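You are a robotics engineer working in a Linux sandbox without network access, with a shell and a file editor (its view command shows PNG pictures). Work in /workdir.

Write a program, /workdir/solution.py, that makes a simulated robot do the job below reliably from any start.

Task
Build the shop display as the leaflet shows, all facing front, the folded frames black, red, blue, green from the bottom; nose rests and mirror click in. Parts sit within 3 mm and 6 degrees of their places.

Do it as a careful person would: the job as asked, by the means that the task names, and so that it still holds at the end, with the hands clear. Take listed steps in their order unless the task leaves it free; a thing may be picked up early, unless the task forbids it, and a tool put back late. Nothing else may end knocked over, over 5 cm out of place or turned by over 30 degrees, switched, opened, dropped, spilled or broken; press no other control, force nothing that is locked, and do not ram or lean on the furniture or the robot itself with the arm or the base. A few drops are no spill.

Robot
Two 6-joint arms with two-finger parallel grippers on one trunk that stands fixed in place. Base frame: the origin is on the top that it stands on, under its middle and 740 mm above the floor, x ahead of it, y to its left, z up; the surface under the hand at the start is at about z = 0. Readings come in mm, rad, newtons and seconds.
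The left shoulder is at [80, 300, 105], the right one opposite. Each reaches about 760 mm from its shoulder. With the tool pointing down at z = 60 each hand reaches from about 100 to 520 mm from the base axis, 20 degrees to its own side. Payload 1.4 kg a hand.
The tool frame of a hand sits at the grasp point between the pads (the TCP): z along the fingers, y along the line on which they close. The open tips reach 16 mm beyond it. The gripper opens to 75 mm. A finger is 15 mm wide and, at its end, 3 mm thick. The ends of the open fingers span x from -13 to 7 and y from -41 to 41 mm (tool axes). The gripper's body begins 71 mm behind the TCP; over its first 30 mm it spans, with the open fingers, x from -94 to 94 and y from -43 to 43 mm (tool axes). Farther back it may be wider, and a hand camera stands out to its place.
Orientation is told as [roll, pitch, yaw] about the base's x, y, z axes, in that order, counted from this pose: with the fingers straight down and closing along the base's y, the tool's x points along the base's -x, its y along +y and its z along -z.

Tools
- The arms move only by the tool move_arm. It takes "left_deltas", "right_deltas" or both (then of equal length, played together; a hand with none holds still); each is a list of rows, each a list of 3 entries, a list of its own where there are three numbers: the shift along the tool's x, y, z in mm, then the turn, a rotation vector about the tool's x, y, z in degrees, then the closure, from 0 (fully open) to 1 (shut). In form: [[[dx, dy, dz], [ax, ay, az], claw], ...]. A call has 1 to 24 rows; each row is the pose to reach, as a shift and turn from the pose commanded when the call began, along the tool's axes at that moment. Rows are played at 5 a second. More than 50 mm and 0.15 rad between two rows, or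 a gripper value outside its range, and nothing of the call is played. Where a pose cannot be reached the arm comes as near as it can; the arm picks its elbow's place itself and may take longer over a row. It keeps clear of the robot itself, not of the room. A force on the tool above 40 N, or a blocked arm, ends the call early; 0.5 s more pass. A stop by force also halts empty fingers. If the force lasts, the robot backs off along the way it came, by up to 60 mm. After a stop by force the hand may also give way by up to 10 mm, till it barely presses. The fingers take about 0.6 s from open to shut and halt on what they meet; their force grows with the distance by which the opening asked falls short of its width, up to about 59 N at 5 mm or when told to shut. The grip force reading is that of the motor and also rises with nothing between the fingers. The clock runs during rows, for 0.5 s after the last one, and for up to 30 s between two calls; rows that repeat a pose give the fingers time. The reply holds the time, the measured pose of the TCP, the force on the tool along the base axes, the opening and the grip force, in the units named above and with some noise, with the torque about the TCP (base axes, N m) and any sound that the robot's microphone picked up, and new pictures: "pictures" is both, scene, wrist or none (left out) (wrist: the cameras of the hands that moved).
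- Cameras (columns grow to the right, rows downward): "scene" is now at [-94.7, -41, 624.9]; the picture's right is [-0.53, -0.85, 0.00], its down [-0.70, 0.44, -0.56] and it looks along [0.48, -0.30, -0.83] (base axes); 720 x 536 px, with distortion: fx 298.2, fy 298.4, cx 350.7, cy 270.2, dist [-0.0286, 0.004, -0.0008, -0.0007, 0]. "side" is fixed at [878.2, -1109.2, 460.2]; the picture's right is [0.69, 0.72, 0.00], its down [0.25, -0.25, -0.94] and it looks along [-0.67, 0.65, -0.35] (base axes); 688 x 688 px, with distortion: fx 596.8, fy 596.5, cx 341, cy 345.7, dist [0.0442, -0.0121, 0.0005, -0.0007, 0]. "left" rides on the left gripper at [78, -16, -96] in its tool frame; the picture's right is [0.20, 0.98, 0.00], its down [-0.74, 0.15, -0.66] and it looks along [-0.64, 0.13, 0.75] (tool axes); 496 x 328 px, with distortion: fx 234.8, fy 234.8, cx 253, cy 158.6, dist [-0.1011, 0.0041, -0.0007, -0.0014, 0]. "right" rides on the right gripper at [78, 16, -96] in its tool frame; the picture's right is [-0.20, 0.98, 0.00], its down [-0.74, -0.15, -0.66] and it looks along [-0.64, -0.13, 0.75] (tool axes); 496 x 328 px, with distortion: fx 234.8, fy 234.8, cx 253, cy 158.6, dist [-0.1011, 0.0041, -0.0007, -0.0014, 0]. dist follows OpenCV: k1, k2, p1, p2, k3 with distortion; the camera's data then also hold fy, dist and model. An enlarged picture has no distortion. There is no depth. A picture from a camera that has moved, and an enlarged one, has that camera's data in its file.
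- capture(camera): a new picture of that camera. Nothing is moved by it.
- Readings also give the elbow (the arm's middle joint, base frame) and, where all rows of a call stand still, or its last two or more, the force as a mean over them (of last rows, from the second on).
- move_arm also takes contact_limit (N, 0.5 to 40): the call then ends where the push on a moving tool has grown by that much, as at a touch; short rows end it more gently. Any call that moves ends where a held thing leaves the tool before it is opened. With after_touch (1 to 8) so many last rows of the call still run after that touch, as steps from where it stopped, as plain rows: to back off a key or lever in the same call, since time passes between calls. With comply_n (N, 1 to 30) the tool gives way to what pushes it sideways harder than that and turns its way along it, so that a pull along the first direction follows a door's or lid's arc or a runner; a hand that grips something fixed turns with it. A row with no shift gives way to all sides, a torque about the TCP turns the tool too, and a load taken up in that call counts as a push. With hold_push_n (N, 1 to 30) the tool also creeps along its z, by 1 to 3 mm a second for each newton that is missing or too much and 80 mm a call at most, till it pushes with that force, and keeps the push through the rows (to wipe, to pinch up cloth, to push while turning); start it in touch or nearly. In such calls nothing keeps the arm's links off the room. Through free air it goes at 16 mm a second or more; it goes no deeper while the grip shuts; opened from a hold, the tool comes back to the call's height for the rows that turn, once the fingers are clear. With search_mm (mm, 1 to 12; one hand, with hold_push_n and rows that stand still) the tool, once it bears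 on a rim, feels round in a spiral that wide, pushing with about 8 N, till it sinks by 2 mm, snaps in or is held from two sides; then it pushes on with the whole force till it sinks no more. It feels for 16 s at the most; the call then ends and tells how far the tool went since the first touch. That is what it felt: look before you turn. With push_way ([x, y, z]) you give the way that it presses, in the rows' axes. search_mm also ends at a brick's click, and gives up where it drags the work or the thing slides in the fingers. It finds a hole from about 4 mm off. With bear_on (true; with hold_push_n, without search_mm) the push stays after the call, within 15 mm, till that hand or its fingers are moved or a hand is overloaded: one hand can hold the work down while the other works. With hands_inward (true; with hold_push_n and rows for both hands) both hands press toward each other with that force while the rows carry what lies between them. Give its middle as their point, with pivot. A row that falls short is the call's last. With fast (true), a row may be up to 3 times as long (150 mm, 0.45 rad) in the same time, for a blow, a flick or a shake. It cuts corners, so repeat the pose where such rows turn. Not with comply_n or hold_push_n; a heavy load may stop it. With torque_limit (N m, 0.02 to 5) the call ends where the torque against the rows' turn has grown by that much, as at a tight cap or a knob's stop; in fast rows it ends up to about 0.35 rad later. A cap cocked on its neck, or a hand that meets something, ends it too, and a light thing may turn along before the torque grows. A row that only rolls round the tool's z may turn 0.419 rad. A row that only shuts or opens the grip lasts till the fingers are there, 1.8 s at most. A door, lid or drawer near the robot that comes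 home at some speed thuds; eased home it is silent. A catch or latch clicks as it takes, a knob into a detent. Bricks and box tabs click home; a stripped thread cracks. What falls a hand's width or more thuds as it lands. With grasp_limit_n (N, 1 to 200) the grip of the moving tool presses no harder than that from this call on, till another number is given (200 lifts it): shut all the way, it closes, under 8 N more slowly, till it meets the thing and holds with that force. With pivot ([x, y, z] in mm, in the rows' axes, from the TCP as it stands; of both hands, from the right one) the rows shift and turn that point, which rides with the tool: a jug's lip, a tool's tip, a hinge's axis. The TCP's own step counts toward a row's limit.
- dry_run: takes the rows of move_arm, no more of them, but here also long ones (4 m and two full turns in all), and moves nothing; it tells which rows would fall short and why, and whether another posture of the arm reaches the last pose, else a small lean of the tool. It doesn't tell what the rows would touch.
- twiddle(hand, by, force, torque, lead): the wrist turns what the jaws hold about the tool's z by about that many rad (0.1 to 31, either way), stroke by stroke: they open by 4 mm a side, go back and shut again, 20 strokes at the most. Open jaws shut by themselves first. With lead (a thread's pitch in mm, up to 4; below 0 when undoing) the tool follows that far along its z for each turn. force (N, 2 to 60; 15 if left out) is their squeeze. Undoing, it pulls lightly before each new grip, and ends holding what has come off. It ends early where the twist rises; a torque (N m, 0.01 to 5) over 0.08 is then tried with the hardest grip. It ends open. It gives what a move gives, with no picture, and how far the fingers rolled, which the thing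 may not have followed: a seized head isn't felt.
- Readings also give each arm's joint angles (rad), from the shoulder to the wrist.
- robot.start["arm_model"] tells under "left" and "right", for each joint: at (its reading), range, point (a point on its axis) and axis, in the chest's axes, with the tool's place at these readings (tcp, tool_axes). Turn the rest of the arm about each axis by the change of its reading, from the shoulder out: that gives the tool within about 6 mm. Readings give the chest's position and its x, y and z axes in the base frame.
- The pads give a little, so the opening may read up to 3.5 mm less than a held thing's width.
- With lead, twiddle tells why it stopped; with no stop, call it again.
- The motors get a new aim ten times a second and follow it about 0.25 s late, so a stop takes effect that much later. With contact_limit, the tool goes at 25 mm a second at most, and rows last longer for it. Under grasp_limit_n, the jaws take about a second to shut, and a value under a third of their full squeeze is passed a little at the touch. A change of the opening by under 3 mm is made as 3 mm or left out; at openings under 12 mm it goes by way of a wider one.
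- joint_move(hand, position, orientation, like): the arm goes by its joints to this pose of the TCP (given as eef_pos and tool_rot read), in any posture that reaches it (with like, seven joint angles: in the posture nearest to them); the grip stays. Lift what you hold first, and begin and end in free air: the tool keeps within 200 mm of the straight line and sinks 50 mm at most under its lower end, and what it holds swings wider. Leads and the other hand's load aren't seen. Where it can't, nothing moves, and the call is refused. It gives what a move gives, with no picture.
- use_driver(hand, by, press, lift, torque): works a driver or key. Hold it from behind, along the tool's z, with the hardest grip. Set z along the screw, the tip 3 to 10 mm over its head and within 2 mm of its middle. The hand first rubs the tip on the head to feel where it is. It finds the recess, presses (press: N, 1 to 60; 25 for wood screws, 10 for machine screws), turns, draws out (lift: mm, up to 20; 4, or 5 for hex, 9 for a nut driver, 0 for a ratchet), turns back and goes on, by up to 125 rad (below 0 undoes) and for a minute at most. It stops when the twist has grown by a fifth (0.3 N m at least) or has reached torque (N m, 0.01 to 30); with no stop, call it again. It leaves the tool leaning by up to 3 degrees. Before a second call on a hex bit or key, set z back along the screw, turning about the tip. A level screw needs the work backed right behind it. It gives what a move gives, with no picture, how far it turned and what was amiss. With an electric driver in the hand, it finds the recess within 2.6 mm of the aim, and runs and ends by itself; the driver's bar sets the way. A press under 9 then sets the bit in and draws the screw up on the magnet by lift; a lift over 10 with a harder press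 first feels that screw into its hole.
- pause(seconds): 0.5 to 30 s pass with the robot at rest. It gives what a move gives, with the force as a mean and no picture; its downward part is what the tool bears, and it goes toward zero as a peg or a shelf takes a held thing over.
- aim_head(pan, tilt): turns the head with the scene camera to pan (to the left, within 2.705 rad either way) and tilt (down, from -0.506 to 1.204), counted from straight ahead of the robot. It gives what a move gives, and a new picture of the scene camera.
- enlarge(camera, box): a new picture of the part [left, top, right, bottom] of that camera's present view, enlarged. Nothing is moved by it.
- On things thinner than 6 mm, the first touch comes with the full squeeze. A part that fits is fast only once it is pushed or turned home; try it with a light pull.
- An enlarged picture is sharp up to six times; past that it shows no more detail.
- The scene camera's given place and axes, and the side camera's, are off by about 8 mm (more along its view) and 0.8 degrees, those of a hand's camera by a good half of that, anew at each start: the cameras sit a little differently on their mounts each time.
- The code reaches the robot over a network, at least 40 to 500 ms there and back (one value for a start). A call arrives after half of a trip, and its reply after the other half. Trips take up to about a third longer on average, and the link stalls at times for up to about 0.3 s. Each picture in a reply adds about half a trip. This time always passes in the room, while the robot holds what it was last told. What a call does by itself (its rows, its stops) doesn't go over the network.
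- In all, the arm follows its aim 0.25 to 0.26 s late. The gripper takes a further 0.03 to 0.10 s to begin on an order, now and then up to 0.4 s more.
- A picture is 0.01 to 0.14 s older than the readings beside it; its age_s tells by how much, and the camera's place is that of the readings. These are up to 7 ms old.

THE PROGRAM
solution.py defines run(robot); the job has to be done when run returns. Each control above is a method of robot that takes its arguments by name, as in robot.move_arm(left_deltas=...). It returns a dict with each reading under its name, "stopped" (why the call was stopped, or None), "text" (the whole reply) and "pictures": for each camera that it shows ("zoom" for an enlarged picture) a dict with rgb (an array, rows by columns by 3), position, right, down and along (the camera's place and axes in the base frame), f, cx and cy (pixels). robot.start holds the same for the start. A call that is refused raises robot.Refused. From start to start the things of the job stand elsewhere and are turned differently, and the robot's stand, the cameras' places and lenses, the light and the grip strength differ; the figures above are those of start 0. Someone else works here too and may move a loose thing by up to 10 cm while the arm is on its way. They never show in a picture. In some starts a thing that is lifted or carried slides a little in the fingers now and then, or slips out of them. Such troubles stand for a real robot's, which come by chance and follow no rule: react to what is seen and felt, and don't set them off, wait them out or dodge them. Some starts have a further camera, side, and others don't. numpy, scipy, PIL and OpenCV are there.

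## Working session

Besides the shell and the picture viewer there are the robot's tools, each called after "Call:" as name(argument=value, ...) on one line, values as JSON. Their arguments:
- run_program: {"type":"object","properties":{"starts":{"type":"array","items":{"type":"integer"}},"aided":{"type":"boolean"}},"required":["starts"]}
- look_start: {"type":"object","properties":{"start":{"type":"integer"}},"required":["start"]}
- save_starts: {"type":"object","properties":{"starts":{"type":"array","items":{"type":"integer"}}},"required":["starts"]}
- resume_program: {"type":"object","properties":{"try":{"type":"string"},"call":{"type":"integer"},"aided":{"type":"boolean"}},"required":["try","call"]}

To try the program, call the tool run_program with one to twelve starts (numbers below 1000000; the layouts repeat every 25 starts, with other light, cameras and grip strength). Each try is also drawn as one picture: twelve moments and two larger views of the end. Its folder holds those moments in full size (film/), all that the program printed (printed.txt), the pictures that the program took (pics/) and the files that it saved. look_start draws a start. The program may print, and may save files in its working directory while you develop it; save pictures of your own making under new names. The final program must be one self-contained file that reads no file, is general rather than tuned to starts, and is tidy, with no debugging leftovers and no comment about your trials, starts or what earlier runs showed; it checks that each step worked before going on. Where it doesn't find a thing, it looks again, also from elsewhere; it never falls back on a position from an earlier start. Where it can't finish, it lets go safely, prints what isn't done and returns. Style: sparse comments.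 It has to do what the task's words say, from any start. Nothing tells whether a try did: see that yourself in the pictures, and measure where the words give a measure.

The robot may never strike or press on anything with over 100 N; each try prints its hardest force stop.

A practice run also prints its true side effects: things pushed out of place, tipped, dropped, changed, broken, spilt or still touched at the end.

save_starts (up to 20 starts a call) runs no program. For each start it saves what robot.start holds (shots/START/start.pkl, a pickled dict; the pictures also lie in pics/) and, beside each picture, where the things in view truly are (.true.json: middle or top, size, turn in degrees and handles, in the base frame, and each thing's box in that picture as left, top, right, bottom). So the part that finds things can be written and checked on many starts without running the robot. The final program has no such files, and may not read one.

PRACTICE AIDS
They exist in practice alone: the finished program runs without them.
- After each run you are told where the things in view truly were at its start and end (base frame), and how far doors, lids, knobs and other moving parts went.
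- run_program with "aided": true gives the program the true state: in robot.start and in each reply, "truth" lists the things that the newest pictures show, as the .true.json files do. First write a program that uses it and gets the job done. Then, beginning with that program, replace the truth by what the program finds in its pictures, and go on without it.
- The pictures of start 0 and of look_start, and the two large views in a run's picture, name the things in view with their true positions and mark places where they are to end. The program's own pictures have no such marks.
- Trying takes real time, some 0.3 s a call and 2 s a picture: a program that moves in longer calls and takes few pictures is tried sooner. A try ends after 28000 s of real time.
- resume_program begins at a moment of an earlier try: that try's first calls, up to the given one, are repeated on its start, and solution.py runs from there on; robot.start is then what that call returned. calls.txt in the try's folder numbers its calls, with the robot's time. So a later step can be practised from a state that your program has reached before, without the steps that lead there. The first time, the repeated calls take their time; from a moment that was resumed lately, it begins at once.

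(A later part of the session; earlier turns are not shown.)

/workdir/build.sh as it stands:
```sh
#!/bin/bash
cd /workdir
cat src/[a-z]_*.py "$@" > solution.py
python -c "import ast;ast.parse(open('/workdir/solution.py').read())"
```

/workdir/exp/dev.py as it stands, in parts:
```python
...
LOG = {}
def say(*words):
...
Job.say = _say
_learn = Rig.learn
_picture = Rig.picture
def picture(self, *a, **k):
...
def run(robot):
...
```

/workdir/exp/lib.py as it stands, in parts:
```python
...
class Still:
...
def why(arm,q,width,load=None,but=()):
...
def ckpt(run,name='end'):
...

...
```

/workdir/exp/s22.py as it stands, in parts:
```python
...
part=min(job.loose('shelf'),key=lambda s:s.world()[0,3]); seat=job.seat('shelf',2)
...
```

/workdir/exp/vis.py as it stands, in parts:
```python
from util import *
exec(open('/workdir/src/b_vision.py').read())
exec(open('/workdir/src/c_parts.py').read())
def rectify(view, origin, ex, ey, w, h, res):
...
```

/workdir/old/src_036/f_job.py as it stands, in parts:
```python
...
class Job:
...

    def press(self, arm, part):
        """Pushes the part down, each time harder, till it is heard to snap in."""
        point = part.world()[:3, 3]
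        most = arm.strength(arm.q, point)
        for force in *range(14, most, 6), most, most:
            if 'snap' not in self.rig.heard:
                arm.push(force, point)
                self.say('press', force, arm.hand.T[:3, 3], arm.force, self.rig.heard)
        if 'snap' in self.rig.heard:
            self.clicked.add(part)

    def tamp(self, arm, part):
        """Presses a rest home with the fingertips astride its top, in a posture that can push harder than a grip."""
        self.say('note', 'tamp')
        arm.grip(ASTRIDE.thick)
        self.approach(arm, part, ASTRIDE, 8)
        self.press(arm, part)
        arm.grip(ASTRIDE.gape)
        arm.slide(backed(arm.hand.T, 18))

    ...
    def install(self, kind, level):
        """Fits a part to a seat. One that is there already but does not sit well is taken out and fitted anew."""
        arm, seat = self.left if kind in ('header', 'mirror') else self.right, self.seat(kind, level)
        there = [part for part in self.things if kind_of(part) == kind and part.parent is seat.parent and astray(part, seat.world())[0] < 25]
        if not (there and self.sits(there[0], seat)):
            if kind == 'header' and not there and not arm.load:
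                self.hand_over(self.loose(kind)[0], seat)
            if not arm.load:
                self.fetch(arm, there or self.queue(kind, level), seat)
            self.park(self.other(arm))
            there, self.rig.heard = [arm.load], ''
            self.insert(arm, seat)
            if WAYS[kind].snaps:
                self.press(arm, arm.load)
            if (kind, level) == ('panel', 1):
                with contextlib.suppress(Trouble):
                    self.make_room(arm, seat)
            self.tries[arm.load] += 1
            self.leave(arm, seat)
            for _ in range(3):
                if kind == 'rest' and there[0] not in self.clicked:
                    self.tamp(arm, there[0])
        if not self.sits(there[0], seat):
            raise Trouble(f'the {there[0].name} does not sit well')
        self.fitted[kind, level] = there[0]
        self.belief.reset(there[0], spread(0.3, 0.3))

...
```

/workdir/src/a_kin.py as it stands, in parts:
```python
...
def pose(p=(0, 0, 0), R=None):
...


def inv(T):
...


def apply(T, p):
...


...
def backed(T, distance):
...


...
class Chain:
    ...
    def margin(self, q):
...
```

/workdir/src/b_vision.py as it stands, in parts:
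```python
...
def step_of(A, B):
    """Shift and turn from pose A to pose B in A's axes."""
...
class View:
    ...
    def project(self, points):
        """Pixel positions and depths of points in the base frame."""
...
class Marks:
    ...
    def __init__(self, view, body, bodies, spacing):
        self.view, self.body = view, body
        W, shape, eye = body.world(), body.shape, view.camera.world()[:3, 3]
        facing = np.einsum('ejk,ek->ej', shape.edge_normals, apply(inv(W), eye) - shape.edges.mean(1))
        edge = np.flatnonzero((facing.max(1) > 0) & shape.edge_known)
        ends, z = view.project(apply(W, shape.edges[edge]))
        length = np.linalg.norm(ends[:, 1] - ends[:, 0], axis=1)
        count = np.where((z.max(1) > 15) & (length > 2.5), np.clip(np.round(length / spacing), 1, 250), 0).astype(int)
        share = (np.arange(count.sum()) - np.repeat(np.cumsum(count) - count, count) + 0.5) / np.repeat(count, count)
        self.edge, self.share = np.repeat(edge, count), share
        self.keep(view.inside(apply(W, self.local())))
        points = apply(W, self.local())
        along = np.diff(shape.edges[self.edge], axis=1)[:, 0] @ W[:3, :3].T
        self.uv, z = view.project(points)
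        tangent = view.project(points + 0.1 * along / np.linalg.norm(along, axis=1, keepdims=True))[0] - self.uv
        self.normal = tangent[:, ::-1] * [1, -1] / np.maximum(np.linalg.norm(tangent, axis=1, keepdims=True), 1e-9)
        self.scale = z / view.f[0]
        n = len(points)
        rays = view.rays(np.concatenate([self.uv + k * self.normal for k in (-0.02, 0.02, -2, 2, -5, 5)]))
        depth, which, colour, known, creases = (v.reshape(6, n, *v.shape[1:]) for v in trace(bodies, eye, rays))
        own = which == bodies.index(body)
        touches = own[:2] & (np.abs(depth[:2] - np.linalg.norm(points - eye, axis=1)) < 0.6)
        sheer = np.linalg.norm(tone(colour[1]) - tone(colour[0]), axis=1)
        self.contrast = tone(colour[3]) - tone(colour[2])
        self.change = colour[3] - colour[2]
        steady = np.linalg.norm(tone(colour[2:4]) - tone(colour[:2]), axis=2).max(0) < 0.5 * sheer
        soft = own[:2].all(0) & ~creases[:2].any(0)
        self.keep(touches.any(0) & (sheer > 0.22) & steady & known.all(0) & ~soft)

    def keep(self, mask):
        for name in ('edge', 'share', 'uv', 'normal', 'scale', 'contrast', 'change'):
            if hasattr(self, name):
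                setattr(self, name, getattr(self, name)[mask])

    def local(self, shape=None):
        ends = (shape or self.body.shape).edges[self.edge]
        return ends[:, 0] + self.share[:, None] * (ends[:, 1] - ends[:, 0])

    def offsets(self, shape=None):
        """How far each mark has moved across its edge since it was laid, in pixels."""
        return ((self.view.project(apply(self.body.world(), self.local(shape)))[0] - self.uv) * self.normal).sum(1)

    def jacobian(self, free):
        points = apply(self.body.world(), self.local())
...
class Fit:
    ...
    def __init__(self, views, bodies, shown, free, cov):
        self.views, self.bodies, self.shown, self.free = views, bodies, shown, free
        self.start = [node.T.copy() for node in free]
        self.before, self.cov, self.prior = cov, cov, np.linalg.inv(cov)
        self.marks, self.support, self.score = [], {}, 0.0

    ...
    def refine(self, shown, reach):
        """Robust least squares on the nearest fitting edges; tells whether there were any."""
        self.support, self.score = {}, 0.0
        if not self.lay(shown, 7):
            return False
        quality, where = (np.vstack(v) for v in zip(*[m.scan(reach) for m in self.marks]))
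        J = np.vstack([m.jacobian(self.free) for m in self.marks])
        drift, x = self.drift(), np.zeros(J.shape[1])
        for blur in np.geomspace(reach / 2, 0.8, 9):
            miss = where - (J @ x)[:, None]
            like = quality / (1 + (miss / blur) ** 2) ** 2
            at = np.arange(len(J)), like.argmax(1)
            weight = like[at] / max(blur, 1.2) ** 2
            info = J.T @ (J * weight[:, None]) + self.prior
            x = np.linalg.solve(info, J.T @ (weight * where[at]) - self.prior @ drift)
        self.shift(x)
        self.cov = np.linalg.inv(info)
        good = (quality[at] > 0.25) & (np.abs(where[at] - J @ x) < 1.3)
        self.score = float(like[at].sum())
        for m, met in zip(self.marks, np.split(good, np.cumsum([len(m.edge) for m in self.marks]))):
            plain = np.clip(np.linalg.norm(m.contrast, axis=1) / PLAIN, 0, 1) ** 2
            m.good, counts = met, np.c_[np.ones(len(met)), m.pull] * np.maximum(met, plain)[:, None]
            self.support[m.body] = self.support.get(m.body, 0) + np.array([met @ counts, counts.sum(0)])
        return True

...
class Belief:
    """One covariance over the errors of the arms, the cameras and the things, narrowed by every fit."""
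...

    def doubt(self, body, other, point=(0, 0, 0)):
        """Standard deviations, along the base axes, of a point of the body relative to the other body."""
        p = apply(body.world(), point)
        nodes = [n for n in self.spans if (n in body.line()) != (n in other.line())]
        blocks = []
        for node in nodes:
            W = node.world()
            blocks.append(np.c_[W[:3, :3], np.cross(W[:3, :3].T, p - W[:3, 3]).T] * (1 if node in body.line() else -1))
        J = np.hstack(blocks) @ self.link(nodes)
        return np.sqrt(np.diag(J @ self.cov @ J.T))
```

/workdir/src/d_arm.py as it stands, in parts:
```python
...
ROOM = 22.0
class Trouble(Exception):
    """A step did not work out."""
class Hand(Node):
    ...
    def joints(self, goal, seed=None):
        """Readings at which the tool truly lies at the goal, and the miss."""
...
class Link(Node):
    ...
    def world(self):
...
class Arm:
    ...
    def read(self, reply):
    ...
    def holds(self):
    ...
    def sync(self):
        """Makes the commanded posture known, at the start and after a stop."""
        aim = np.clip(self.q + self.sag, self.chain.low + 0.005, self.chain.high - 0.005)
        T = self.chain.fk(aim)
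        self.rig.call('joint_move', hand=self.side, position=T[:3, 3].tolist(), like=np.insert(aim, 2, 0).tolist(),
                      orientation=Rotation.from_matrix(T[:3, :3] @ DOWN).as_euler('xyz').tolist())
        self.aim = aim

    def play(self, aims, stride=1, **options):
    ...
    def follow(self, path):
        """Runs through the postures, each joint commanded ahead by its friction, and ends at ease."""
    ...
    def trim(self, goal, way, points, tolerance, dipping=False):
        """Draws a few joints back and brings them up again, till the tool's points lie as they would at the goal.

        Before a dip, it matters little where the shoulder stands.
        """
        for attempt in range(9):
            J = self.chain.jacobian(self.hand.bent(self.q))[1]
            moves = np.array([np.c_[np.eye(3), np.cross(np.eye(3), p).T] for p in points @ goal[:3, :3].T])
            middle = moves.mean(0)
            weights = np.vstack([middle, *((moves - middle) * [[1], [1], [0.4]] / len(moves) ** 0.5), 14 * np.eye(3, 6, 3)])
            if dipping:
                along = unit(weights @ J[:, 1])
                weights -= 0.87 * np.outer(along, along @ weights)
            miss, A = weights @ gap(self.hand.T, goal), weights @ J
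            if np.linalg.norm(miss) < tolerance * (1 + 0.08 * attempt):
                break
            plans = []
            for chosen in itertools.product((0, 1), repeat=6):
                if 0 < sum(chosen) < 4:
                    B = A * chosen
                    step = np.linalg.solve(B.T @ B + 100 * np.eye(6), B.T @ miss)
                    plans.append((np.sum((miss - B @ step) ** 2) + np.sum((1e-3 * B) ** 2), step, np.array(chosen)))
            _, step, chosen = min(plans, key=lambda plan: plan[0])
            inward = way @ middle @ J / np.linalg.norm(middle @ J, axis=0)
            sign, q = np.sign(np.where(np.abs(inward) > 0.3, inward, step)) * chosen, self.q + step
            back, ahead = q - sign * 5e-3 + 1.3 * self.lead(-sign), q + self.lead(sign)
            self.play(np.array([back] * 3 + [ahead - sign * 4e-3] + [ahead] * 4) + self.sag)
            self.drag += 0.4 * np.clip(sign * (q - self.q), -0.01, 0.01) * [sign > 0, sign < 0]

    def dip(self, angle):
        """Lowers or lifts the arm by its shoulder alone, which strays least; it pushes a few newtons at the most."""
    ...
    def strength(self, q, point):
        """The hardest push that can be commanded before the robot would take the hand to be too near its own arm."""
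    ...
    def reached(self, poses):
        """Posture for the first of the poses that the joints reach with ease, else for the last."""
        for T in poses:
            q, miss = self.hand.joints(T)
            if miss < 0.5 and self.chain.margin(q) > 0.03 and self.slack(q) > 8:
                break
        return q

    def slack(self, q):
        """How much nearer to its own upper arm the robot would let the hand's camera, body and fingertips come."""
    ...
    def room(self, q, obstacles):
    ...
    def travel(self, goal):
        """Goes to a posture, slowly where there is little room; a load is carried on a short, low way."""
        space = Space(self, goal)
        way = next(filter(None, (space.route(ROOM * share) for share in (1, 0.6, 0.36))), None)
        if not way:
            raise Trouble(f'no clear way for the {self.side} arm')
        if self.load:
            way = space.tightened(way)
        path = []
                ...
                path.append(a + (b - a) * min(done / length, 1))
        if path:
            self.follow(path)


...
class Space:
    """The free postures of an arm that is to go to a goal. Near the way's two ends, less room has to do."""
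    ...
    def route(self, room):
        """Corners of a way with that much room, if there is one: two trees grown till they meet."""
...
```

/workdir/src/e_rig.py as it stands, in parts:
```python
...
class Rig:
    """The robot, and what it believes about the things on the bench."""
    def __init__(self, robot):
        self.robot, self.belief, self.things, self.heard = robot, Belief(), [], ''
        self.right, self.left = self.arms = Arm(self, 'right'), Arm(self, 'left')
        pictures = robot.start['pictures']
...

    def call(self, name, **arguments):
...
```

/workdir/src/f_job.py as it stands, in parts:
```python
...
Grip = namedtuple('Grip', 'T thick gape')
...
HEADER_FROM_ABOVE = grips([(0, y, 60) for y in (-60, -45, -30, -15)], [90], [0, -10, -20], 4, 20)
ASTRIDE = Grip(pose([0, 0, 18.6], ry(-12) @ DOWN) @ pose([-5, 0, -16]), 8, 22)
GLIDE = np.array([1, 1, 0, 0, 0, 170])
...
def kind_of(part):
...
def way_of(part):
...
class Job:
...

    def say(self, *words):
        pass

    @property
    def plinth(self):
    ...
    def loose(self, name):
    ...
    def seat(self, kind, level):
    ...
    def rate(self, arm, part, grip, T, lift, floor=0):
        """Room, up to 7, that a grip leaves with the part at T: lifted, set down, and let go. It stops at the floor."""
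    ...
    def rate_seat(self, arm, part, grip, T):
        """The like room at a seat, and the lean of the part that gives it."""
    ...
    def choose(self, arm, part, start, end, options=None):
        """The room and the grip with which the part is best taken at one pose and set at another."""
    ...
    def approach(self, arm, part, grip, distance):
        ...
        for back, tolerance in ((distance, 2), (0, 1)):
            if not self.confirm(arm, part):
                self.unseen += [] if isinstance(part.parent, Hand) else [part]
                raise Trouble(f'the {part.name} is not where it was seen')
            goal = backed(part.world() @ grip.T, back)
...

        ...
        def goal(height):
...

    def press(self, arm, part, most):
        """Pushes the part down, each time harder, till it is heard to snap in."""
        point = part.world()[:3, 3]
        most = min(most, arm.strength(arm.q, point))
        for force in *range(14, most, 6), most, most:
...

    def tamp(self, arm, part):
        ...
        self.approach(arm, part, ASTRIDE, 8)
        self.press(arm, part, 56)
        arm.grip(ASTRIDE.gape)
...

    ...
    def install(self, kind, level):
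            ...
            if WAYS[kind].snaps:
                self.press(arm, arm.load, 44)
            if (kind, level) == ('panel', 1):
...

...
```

View /workdir/tmp/m.png

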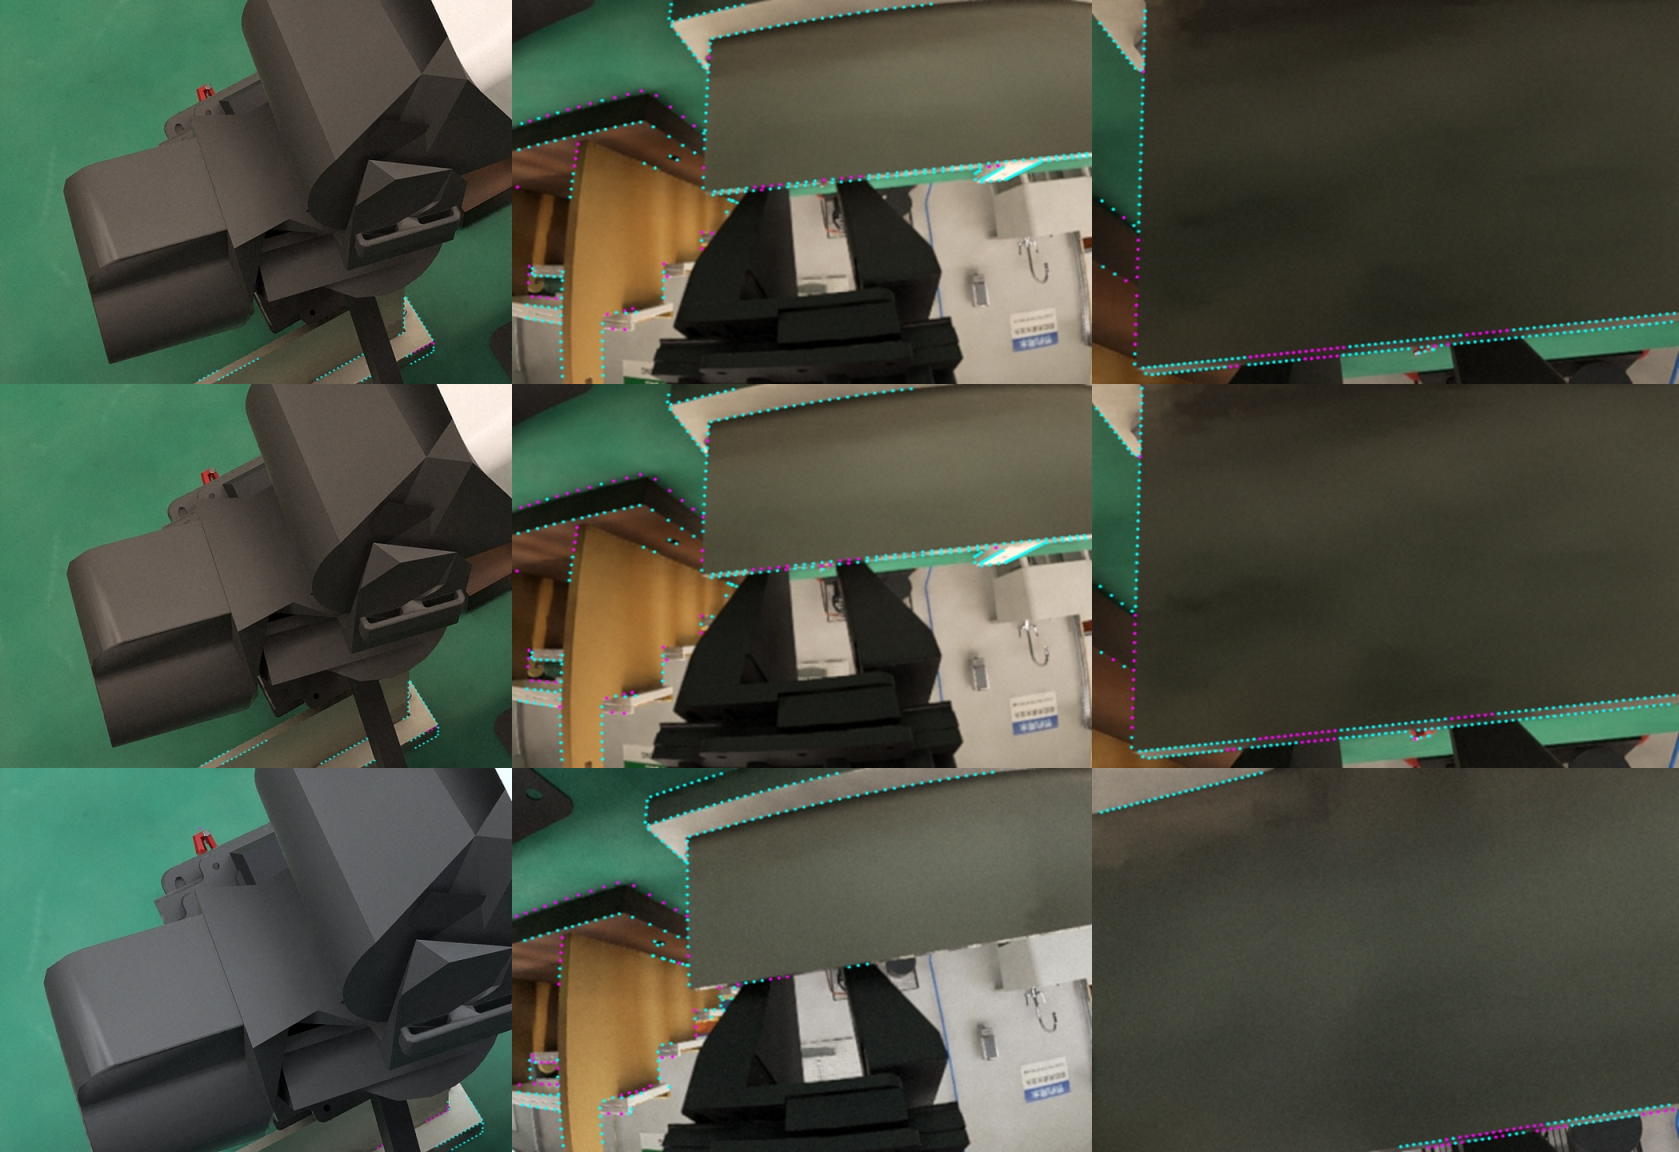

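```bash
cd /workdir; python - <<'E'
import re
def sub(f,a,b,n=1):
    s=open(f).read(); assert s.count(a)>=1,(f,a); assert n!=1 or s.count(a)==1,(f,a,s.count(a)); open(f,'w').write(s.replace(a,b))
A='src/d_arm.py'; J='src/f_job.py'; R='src/e_rig.py'
sub(A,'''        """Makes the commanded posture known, at the start and after a stop."""''','''        """Makes the commanded posture known; this disturbs that of the other arm a little."""''')
sub(A,'''tolist())
        self.aim = aim
''','''tolist())
        self.aim, self.rig.synced = aim, self
''')
sub(R,'''        self.robot, self.belief, self.things, self.heard = robot, Belief(), [], \'\'
''','''        self.robot, self.belief, self.things, self.heard, self.synced = robot, Belief(), [], \'\', None
''')
sub(A,'''        if path:
            self.follow(path)''','''        if path:
            self.aim = self.aim if self.rig.synced is self else None
            self.follow(path)''')
sub(A,'''            self.drag += 0.4 * np.clip(sign * (q - self.q), -0.01, 0.01) * [sign > 0, sign < 0]
''','''            self.drag += 0.4 * np.clip(sign * (q - self.q), -0.01, 0.01) * [sign > 0, sign < 0]
            self.sag = np.clip(self.sag + 0.6 * np.clip(q - self.q, -0.004, 0.004) * (1 - chosen), -0.02, 0.02)
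''')
sub(A,'''        """Posture for the first of the poses that the joints reach with ease, else for the last."""
        for T in poses:
            q, miss = self.hand.joints(T)
            if miss < 0.5 and self.chain.margin(q) > 0.03 and self.slack(q) > 8:
                break
        return q
''','''        """Posture for the first of the poses that the joints reach with ease and that has room, else for the last."""
        obstacles, rated = self.rig.obstacles(self), []
        for k, T in enumerate(poses):
            q, miss = self.hand.joints(T)
            if T is poses[-1] or miss < 0.5 and self.chain.margin(q) > 0.03 and self.slack(q) > 8:
                rated.append((min(self.room(q, obstacles), 6) - 0.7 * k, q))
        return max(rated, key=lambda posture: posture[0])[1]
''')
sub(J,'ASTRIDE = Grip(pose([0, 0, 18.6]','ASTRIDE = Grip(pose([2, 0, 18.6]')
sub(J,'''    def press(self, arm, part, most):''','''    def press(self, arm, part):''')
sub(J,'''        most = min(most, arm.strength(arm.q, point))''','''        most = arm.strength(arm.q, point)''')
sub(J,'self.press(arm, part, 56)','self.press(arm, part)')
sub(J,'self.press(arm, arm.load, 44)','self.press(arm, arm.load)')
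E
grep -n "strength" src/*.py
```

```text
src/d_arm.py:236:    def strength(self, q, point):
src/d_arm.py:243:        effort = np.interp(range(1, 25), [0, 11, 12, 23], [0, 1, 1, 0]) * min(force, self.strength(self.q, point))
src/f_job.py:250:                best = min(best[0], 2 + arm.strength(arm.hand.joints(T @ grip.T)[0], T[:3, 3]) / 8), 0
src/f_job.py:417:        most = arm.strength(arm.q, point)
```

```bash
cd /workdir; cat > exp/ed.py <<'E'
def sub(f,a,b):
    f={'A':'src/d_arm.py','J':'src/f_job.py','R':'src/e_rig.py','V':'src/b_vision.py','P':'src/c_parts.py','K':'src/a_kin.py'}.get(f,f)
    s=open('/workdir/'+f).read(); assert s.count(a)==1,(f,a,s.count(a)); open('/workdir/'+f,'w').write(s.replace(a,b))
E
cd exp; python - <<'E'
from ed import sub
sub('A','range(0, 56, 2) if self.slack(q + give * (force + 2)) < -1), 56)','range(0, 44, 2) if self.slack(q + give * (force + 2)) < -1), 44)')
sub('J','''        self.origins, self.targets, self.spare, self.rated = {}, {}, {}, {}
''','''        self.origins, self.targets, self.spare, self.rated = {}, {}, {}, {}
        self.tried, self.failed = None, Counter()
''')
sub('J','''        """The room and the grip with which the part is best taken at one pose and set at another."""
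        way, best = way_of(part), (0.5, None)
        for grip in options or way.grips:
            floor = best[0] + 0.3
            merit = self.rate_seat(arm, part, grip, end)[0] if floor < 7 else 0
            if merit > floor:
                merit = min(merit, self.rate(arm, part, grip, start, way.pull, floor))
            if merit > floor:
                best = merit, grip
        return best
''','''        """The room and the grip with which the part is best taken at one pose and set at another; failed grips count less."""
        way, best = way_of(part), (0.5, None)
        for grip in options or way.grips:
            trust = 0.7 ** self.failed[part, grip.T.tobytes()]
            floor = (best[0] + 0.3) / trust
            merit = self.rate_seat(arm, part, grip, end)[0] if floor < 7 else 0
            if merit > floor:
                merit = min(merit, self.rate(arm, part, grip, start, way.pull, floor))
            if merit > floor:
                best = merit * trust, grip
        return best
''')
sub('J','''        way = way_of(part)
        if arm.opening > grip.gape + 4:''','''        way, self.tried = way_of(part), (part, grip.T.tobytes())
        if arm.opening > grip.gape + 4:''')
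sub('J','''        self.rated.clear()
        self.rig.call('pause', seconds=1)''','''        self.rated.clear()
        self.failed[self.tried] += 1
        self.tried = None
        self.rig.call('pause', seconds=1)''')
sub('J','''        arm.travel(arm.reached([goal(way.entry + more)''','''        if seat.parent and kind_of(part) in REGRIPPED and arm.hand.joints(goal(0) @ inv(part.T))[1] > 2:
            raise Trouble(f'the {part.name} is held so that its seat is out of reach')
        arm.travel(arm.reached([goal(way.entry + more)''')
sub('J',"kind_of(arm.load) in ('shelf', 'rest', 'frame'):","kind_of(arm.load) in REGRIPPED:")
sub('J',"CARRIERS = {","REGRIPPED = ('shelf', 'rest', 'frame')\nCARRIERS = {")
E
cat s22.py s17.py
```

```text
from lib import *
job=ckpt('038_start22'); arm=job.right
for t in job.things: print(t.name,t.world()[:3,3],round(heading(t.world()),1))
part=min(job.loose('shelf'),key=lambda s:s.world()[0,3]); seat=job.seat('shelf',2)
for a in job.rig.arms:
  for g in WAYS['shelf'].grips:
    m=job.rate(a,part,g,part.world(),16)
    if m>0.5:
        qs=[a.reached([backed(part.world()@g.T,16+more) for more in (22,12,5)])]
        print(a.side,step_of(np.eye(4),g.T)[:3].round(),'tilt%.0f'%math.degrees(math.acos(-g.T[2,2])),'%.1f %.1f'%(m,job.rate_seat(a,part,g,seat.world())[0]),why(a,qs[0],55))
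from lib import *
import re
for n in (832,869,898):
    rig,views,shown=Loader(open(f'/workdir/runs/038_start17/state_{n:04d}.pkl','rb')).load()
    arm=rig.right; part=arm.load
    rest=sorted([t for t in rig.things if t.name=='rest'],key=lambda t:t.world()[2,3])[1]
    q,miss=arm.hand.joints(rest.world()@inv(part.T),arm.q); print(n,q,miss,why(arm,q,14))
for d in sorted(glob.glob('/workdir/runs/03[78]_*')):
    S=open(d+'/say.txt').read()
    for m in re.finditer(r'^(\d+) grasp (black|red|blue|green).*\n\d+ closed (.*)\n(?:.*look.*\n)+(\d+) held (.*)',S,re.M):
        rig,views,shown=Loader(open(f'{d}/state_{int(m[4]):04d}.pkl','rb')).load()
        arm=[a for a in rig.arms if a.load][0]; T=arm.hold.T; y=apply(T,[0,0,8])[1]
        if y>-47 or y<-49 or max(abs(float(v)) for v in re.findall(r'-?[\d.]+',m[5]))>2.5: print(d[-11:],m[2],arm.side,'y%.0f tilt%.0f'%(y,math.degrees(math.acos(-T[2,2]))),m[3],m[5])
```

```bash
cd /workdir/exp; cat > s22.py <<'E'
from lib import *
job=ckpt('038_start22'); arm=job.right; job.failed=Counter(); job.rig.synced=None
part=min(job.loose('shelf'),key=lambda s:s.world()[0,3]); seat=job.seat('shelf',2)
for k in range(4):
    m,g=job.choose(arm,part,part.world(),seat.world())
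    q=arm.reached([backed(part.world()@g.T,16+more) for more in (22,12,5)])
    print(m,step_of(np.eye(4),g.T)[:3].round(),'tilt%.0f'%math.degrees(math.acos(-g.T[2,2])),why(arm,q,55), arm.room(q,job.rig.obstacles(arm)))
    S=Space(arm,q); print([S.route(ROOM*s) is not None for s in (1,0.6,0.36)])
    job.failed[part,g.T.tobytes()]+=1
E
time python s22.py
```

```text
3.6154699110885993 [ 0. 49. 18.] tilt10 m0.25(J4) hand-mirror:2.9 f1-mirror:3.5 f1-header:5.5 f1-header holder:10.4 2.8819030223366395
[True, True, True]
2.716733083391805 [ 0. 48. 18.] tilt0 m0.38(J4) hand-mirror:9.9 f1-header:13.2 f1-mirror:18.4 9.909928872757291
[True, True, True]
2.5308289377620192 [ 0. 49. 18.] tilt10 m0.25(J4) hand-mirror:2.9 f1-mirror:3.5 f1-header:5.5 f1-header holder:10.4 2.8819030223366395
[True, True, True]
1.670322657439403 [ 0. 26. 18.] tilt10 m0.22(J4) f1-header:11.0 hand-mirror:14.3 wrist-mirror:17.6 f1-mirror:20.7 11.00335096018432
[True, True, True]
real	0m4.227s
user	0m4.338s
sys	0m0.032s
```

```bash
cd /workdir/exp; python - <<'E'
from ed import sub
sub('J','''            if not self.confirm(arm, part):
                self.say('lost sight')
            if not arm.holds():''','''            self.confirm(arm, part)
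            if not arm.holds():''')
sub('J','''    def say(self, *words):
        pass

''','')
s=open('/workdir/src/b_vision.py').read()
i=s.index('\n    def doubt'); doubt=s[i:]; open('/workdir/src/b_vision.py','w').write(s[:i])
import textwrap
d=open('dev.py').read()
d=d.replace('_learn = Rig.learn\n',textwrap.dedent(doubt)+'''
Belief.doubt = doubt
_confirm = Job.confirm
def confirm(self, arm, part):
    ok = _confirm(self, arm, part)
    if not ok and 'robot' in LOG: say('lost sight', part.name)
    return ok
Job.confirm = confirm
_learn = Rig.learn
''')
open('dev.py','w').write(d)
sub('V','''        self.change = colour[3] - colour[2]
''','')
sub('V',", 'contrast', 'change'):",", 'contrast'):")
sub('V','''    def local(self, shape=None):
        ends = (shape or self.body.shape).edges[self.edge]''','''    def local(self):
        ends = self.body.shape.edges[self.edge]''')
sub('V','''    def offsets(self, shape=None):
        """How far each mark has moved across its edge since it was laid, in pixels."""
        return ((self.view.project(apply(self.body.world(), self.local(shape)))[0] - self.uv) * self.normal).sum(1)

''','')
sub('V','self.marks, self.support, self.score = [], {}, 0.0','self.marks, self.support = [], {}')
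sub('V','self.support, self.score = {}, 0.0','self.support = {}')
sub('V','''        self.score = float(like[at].sum())
''','')
sub('V','''            m.good, counts = met, np.c_[''','''            m.good = met  # dev
            counts = np.c_[''')
E
cat > /workdir/final.sh <<'E'
#!/bin/bash
cd /workdir
cat src/[a-z]_*.py src/run.txt | grep -v '^ *self\.say(' | grep -v '# dev$' > ${1:-solution.py}
python -c "import ast;ast.parse(open('${1:-solution.py}').read())"
E
chmod +x /workdir/final.sh; cd /workdir; ./final.sh tmp/final.py; wc tmp/final.py; grep -n "say\|doubt\b" tmp/final.py; python -m pyflakes tmp/final.py 2>&1 | head; awk '{ if (length($0)>140) c++ } END {print c}' tmp/final.py
python - <<'E'
import ast,re,collections
s=open('/workdir/tmp/final.py').read(); t=ast.parse(s)
names=collections.Counter(re.findall(r'[A-Za-z_]\w*',s))
for n in ast.walk(t):
    if isinstance(n,(ast.FunctionDef,ast.ClassDef)) and names[n.name]<2: print('unused',n.name)
    if isinstance(n,ast.Attribute) and isinstance(n.ctx,ast.Store) and len(re.findall(r'\.'+n.attr+r'\b',s))<2: print('attr',n.attr)
    if isinstance(n,ast.Name) and isinstance(n.ctx,ast.Store) and names[n.id]<2: print('name',n.id)
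E
```

```text
  2084  12706 102058 tmp/final.py
python3.13: No module named pyflakes
8
unused rx
attr force
```

```bash
cd /workdir; ./build.sh exp/dev.py; mkdir -p old/src_039; cp src/* old/src_039/; cat dev.json; df -h /workdir | tail -1; du -sh runs; cd exp; python - <<'E'
from lib import *
job=Job(Still(3)); print('ok')
E
```

```text
{"stop":99}
/dev/vda        252G   11G   71G  13% /
8.7G	runs
ok
```

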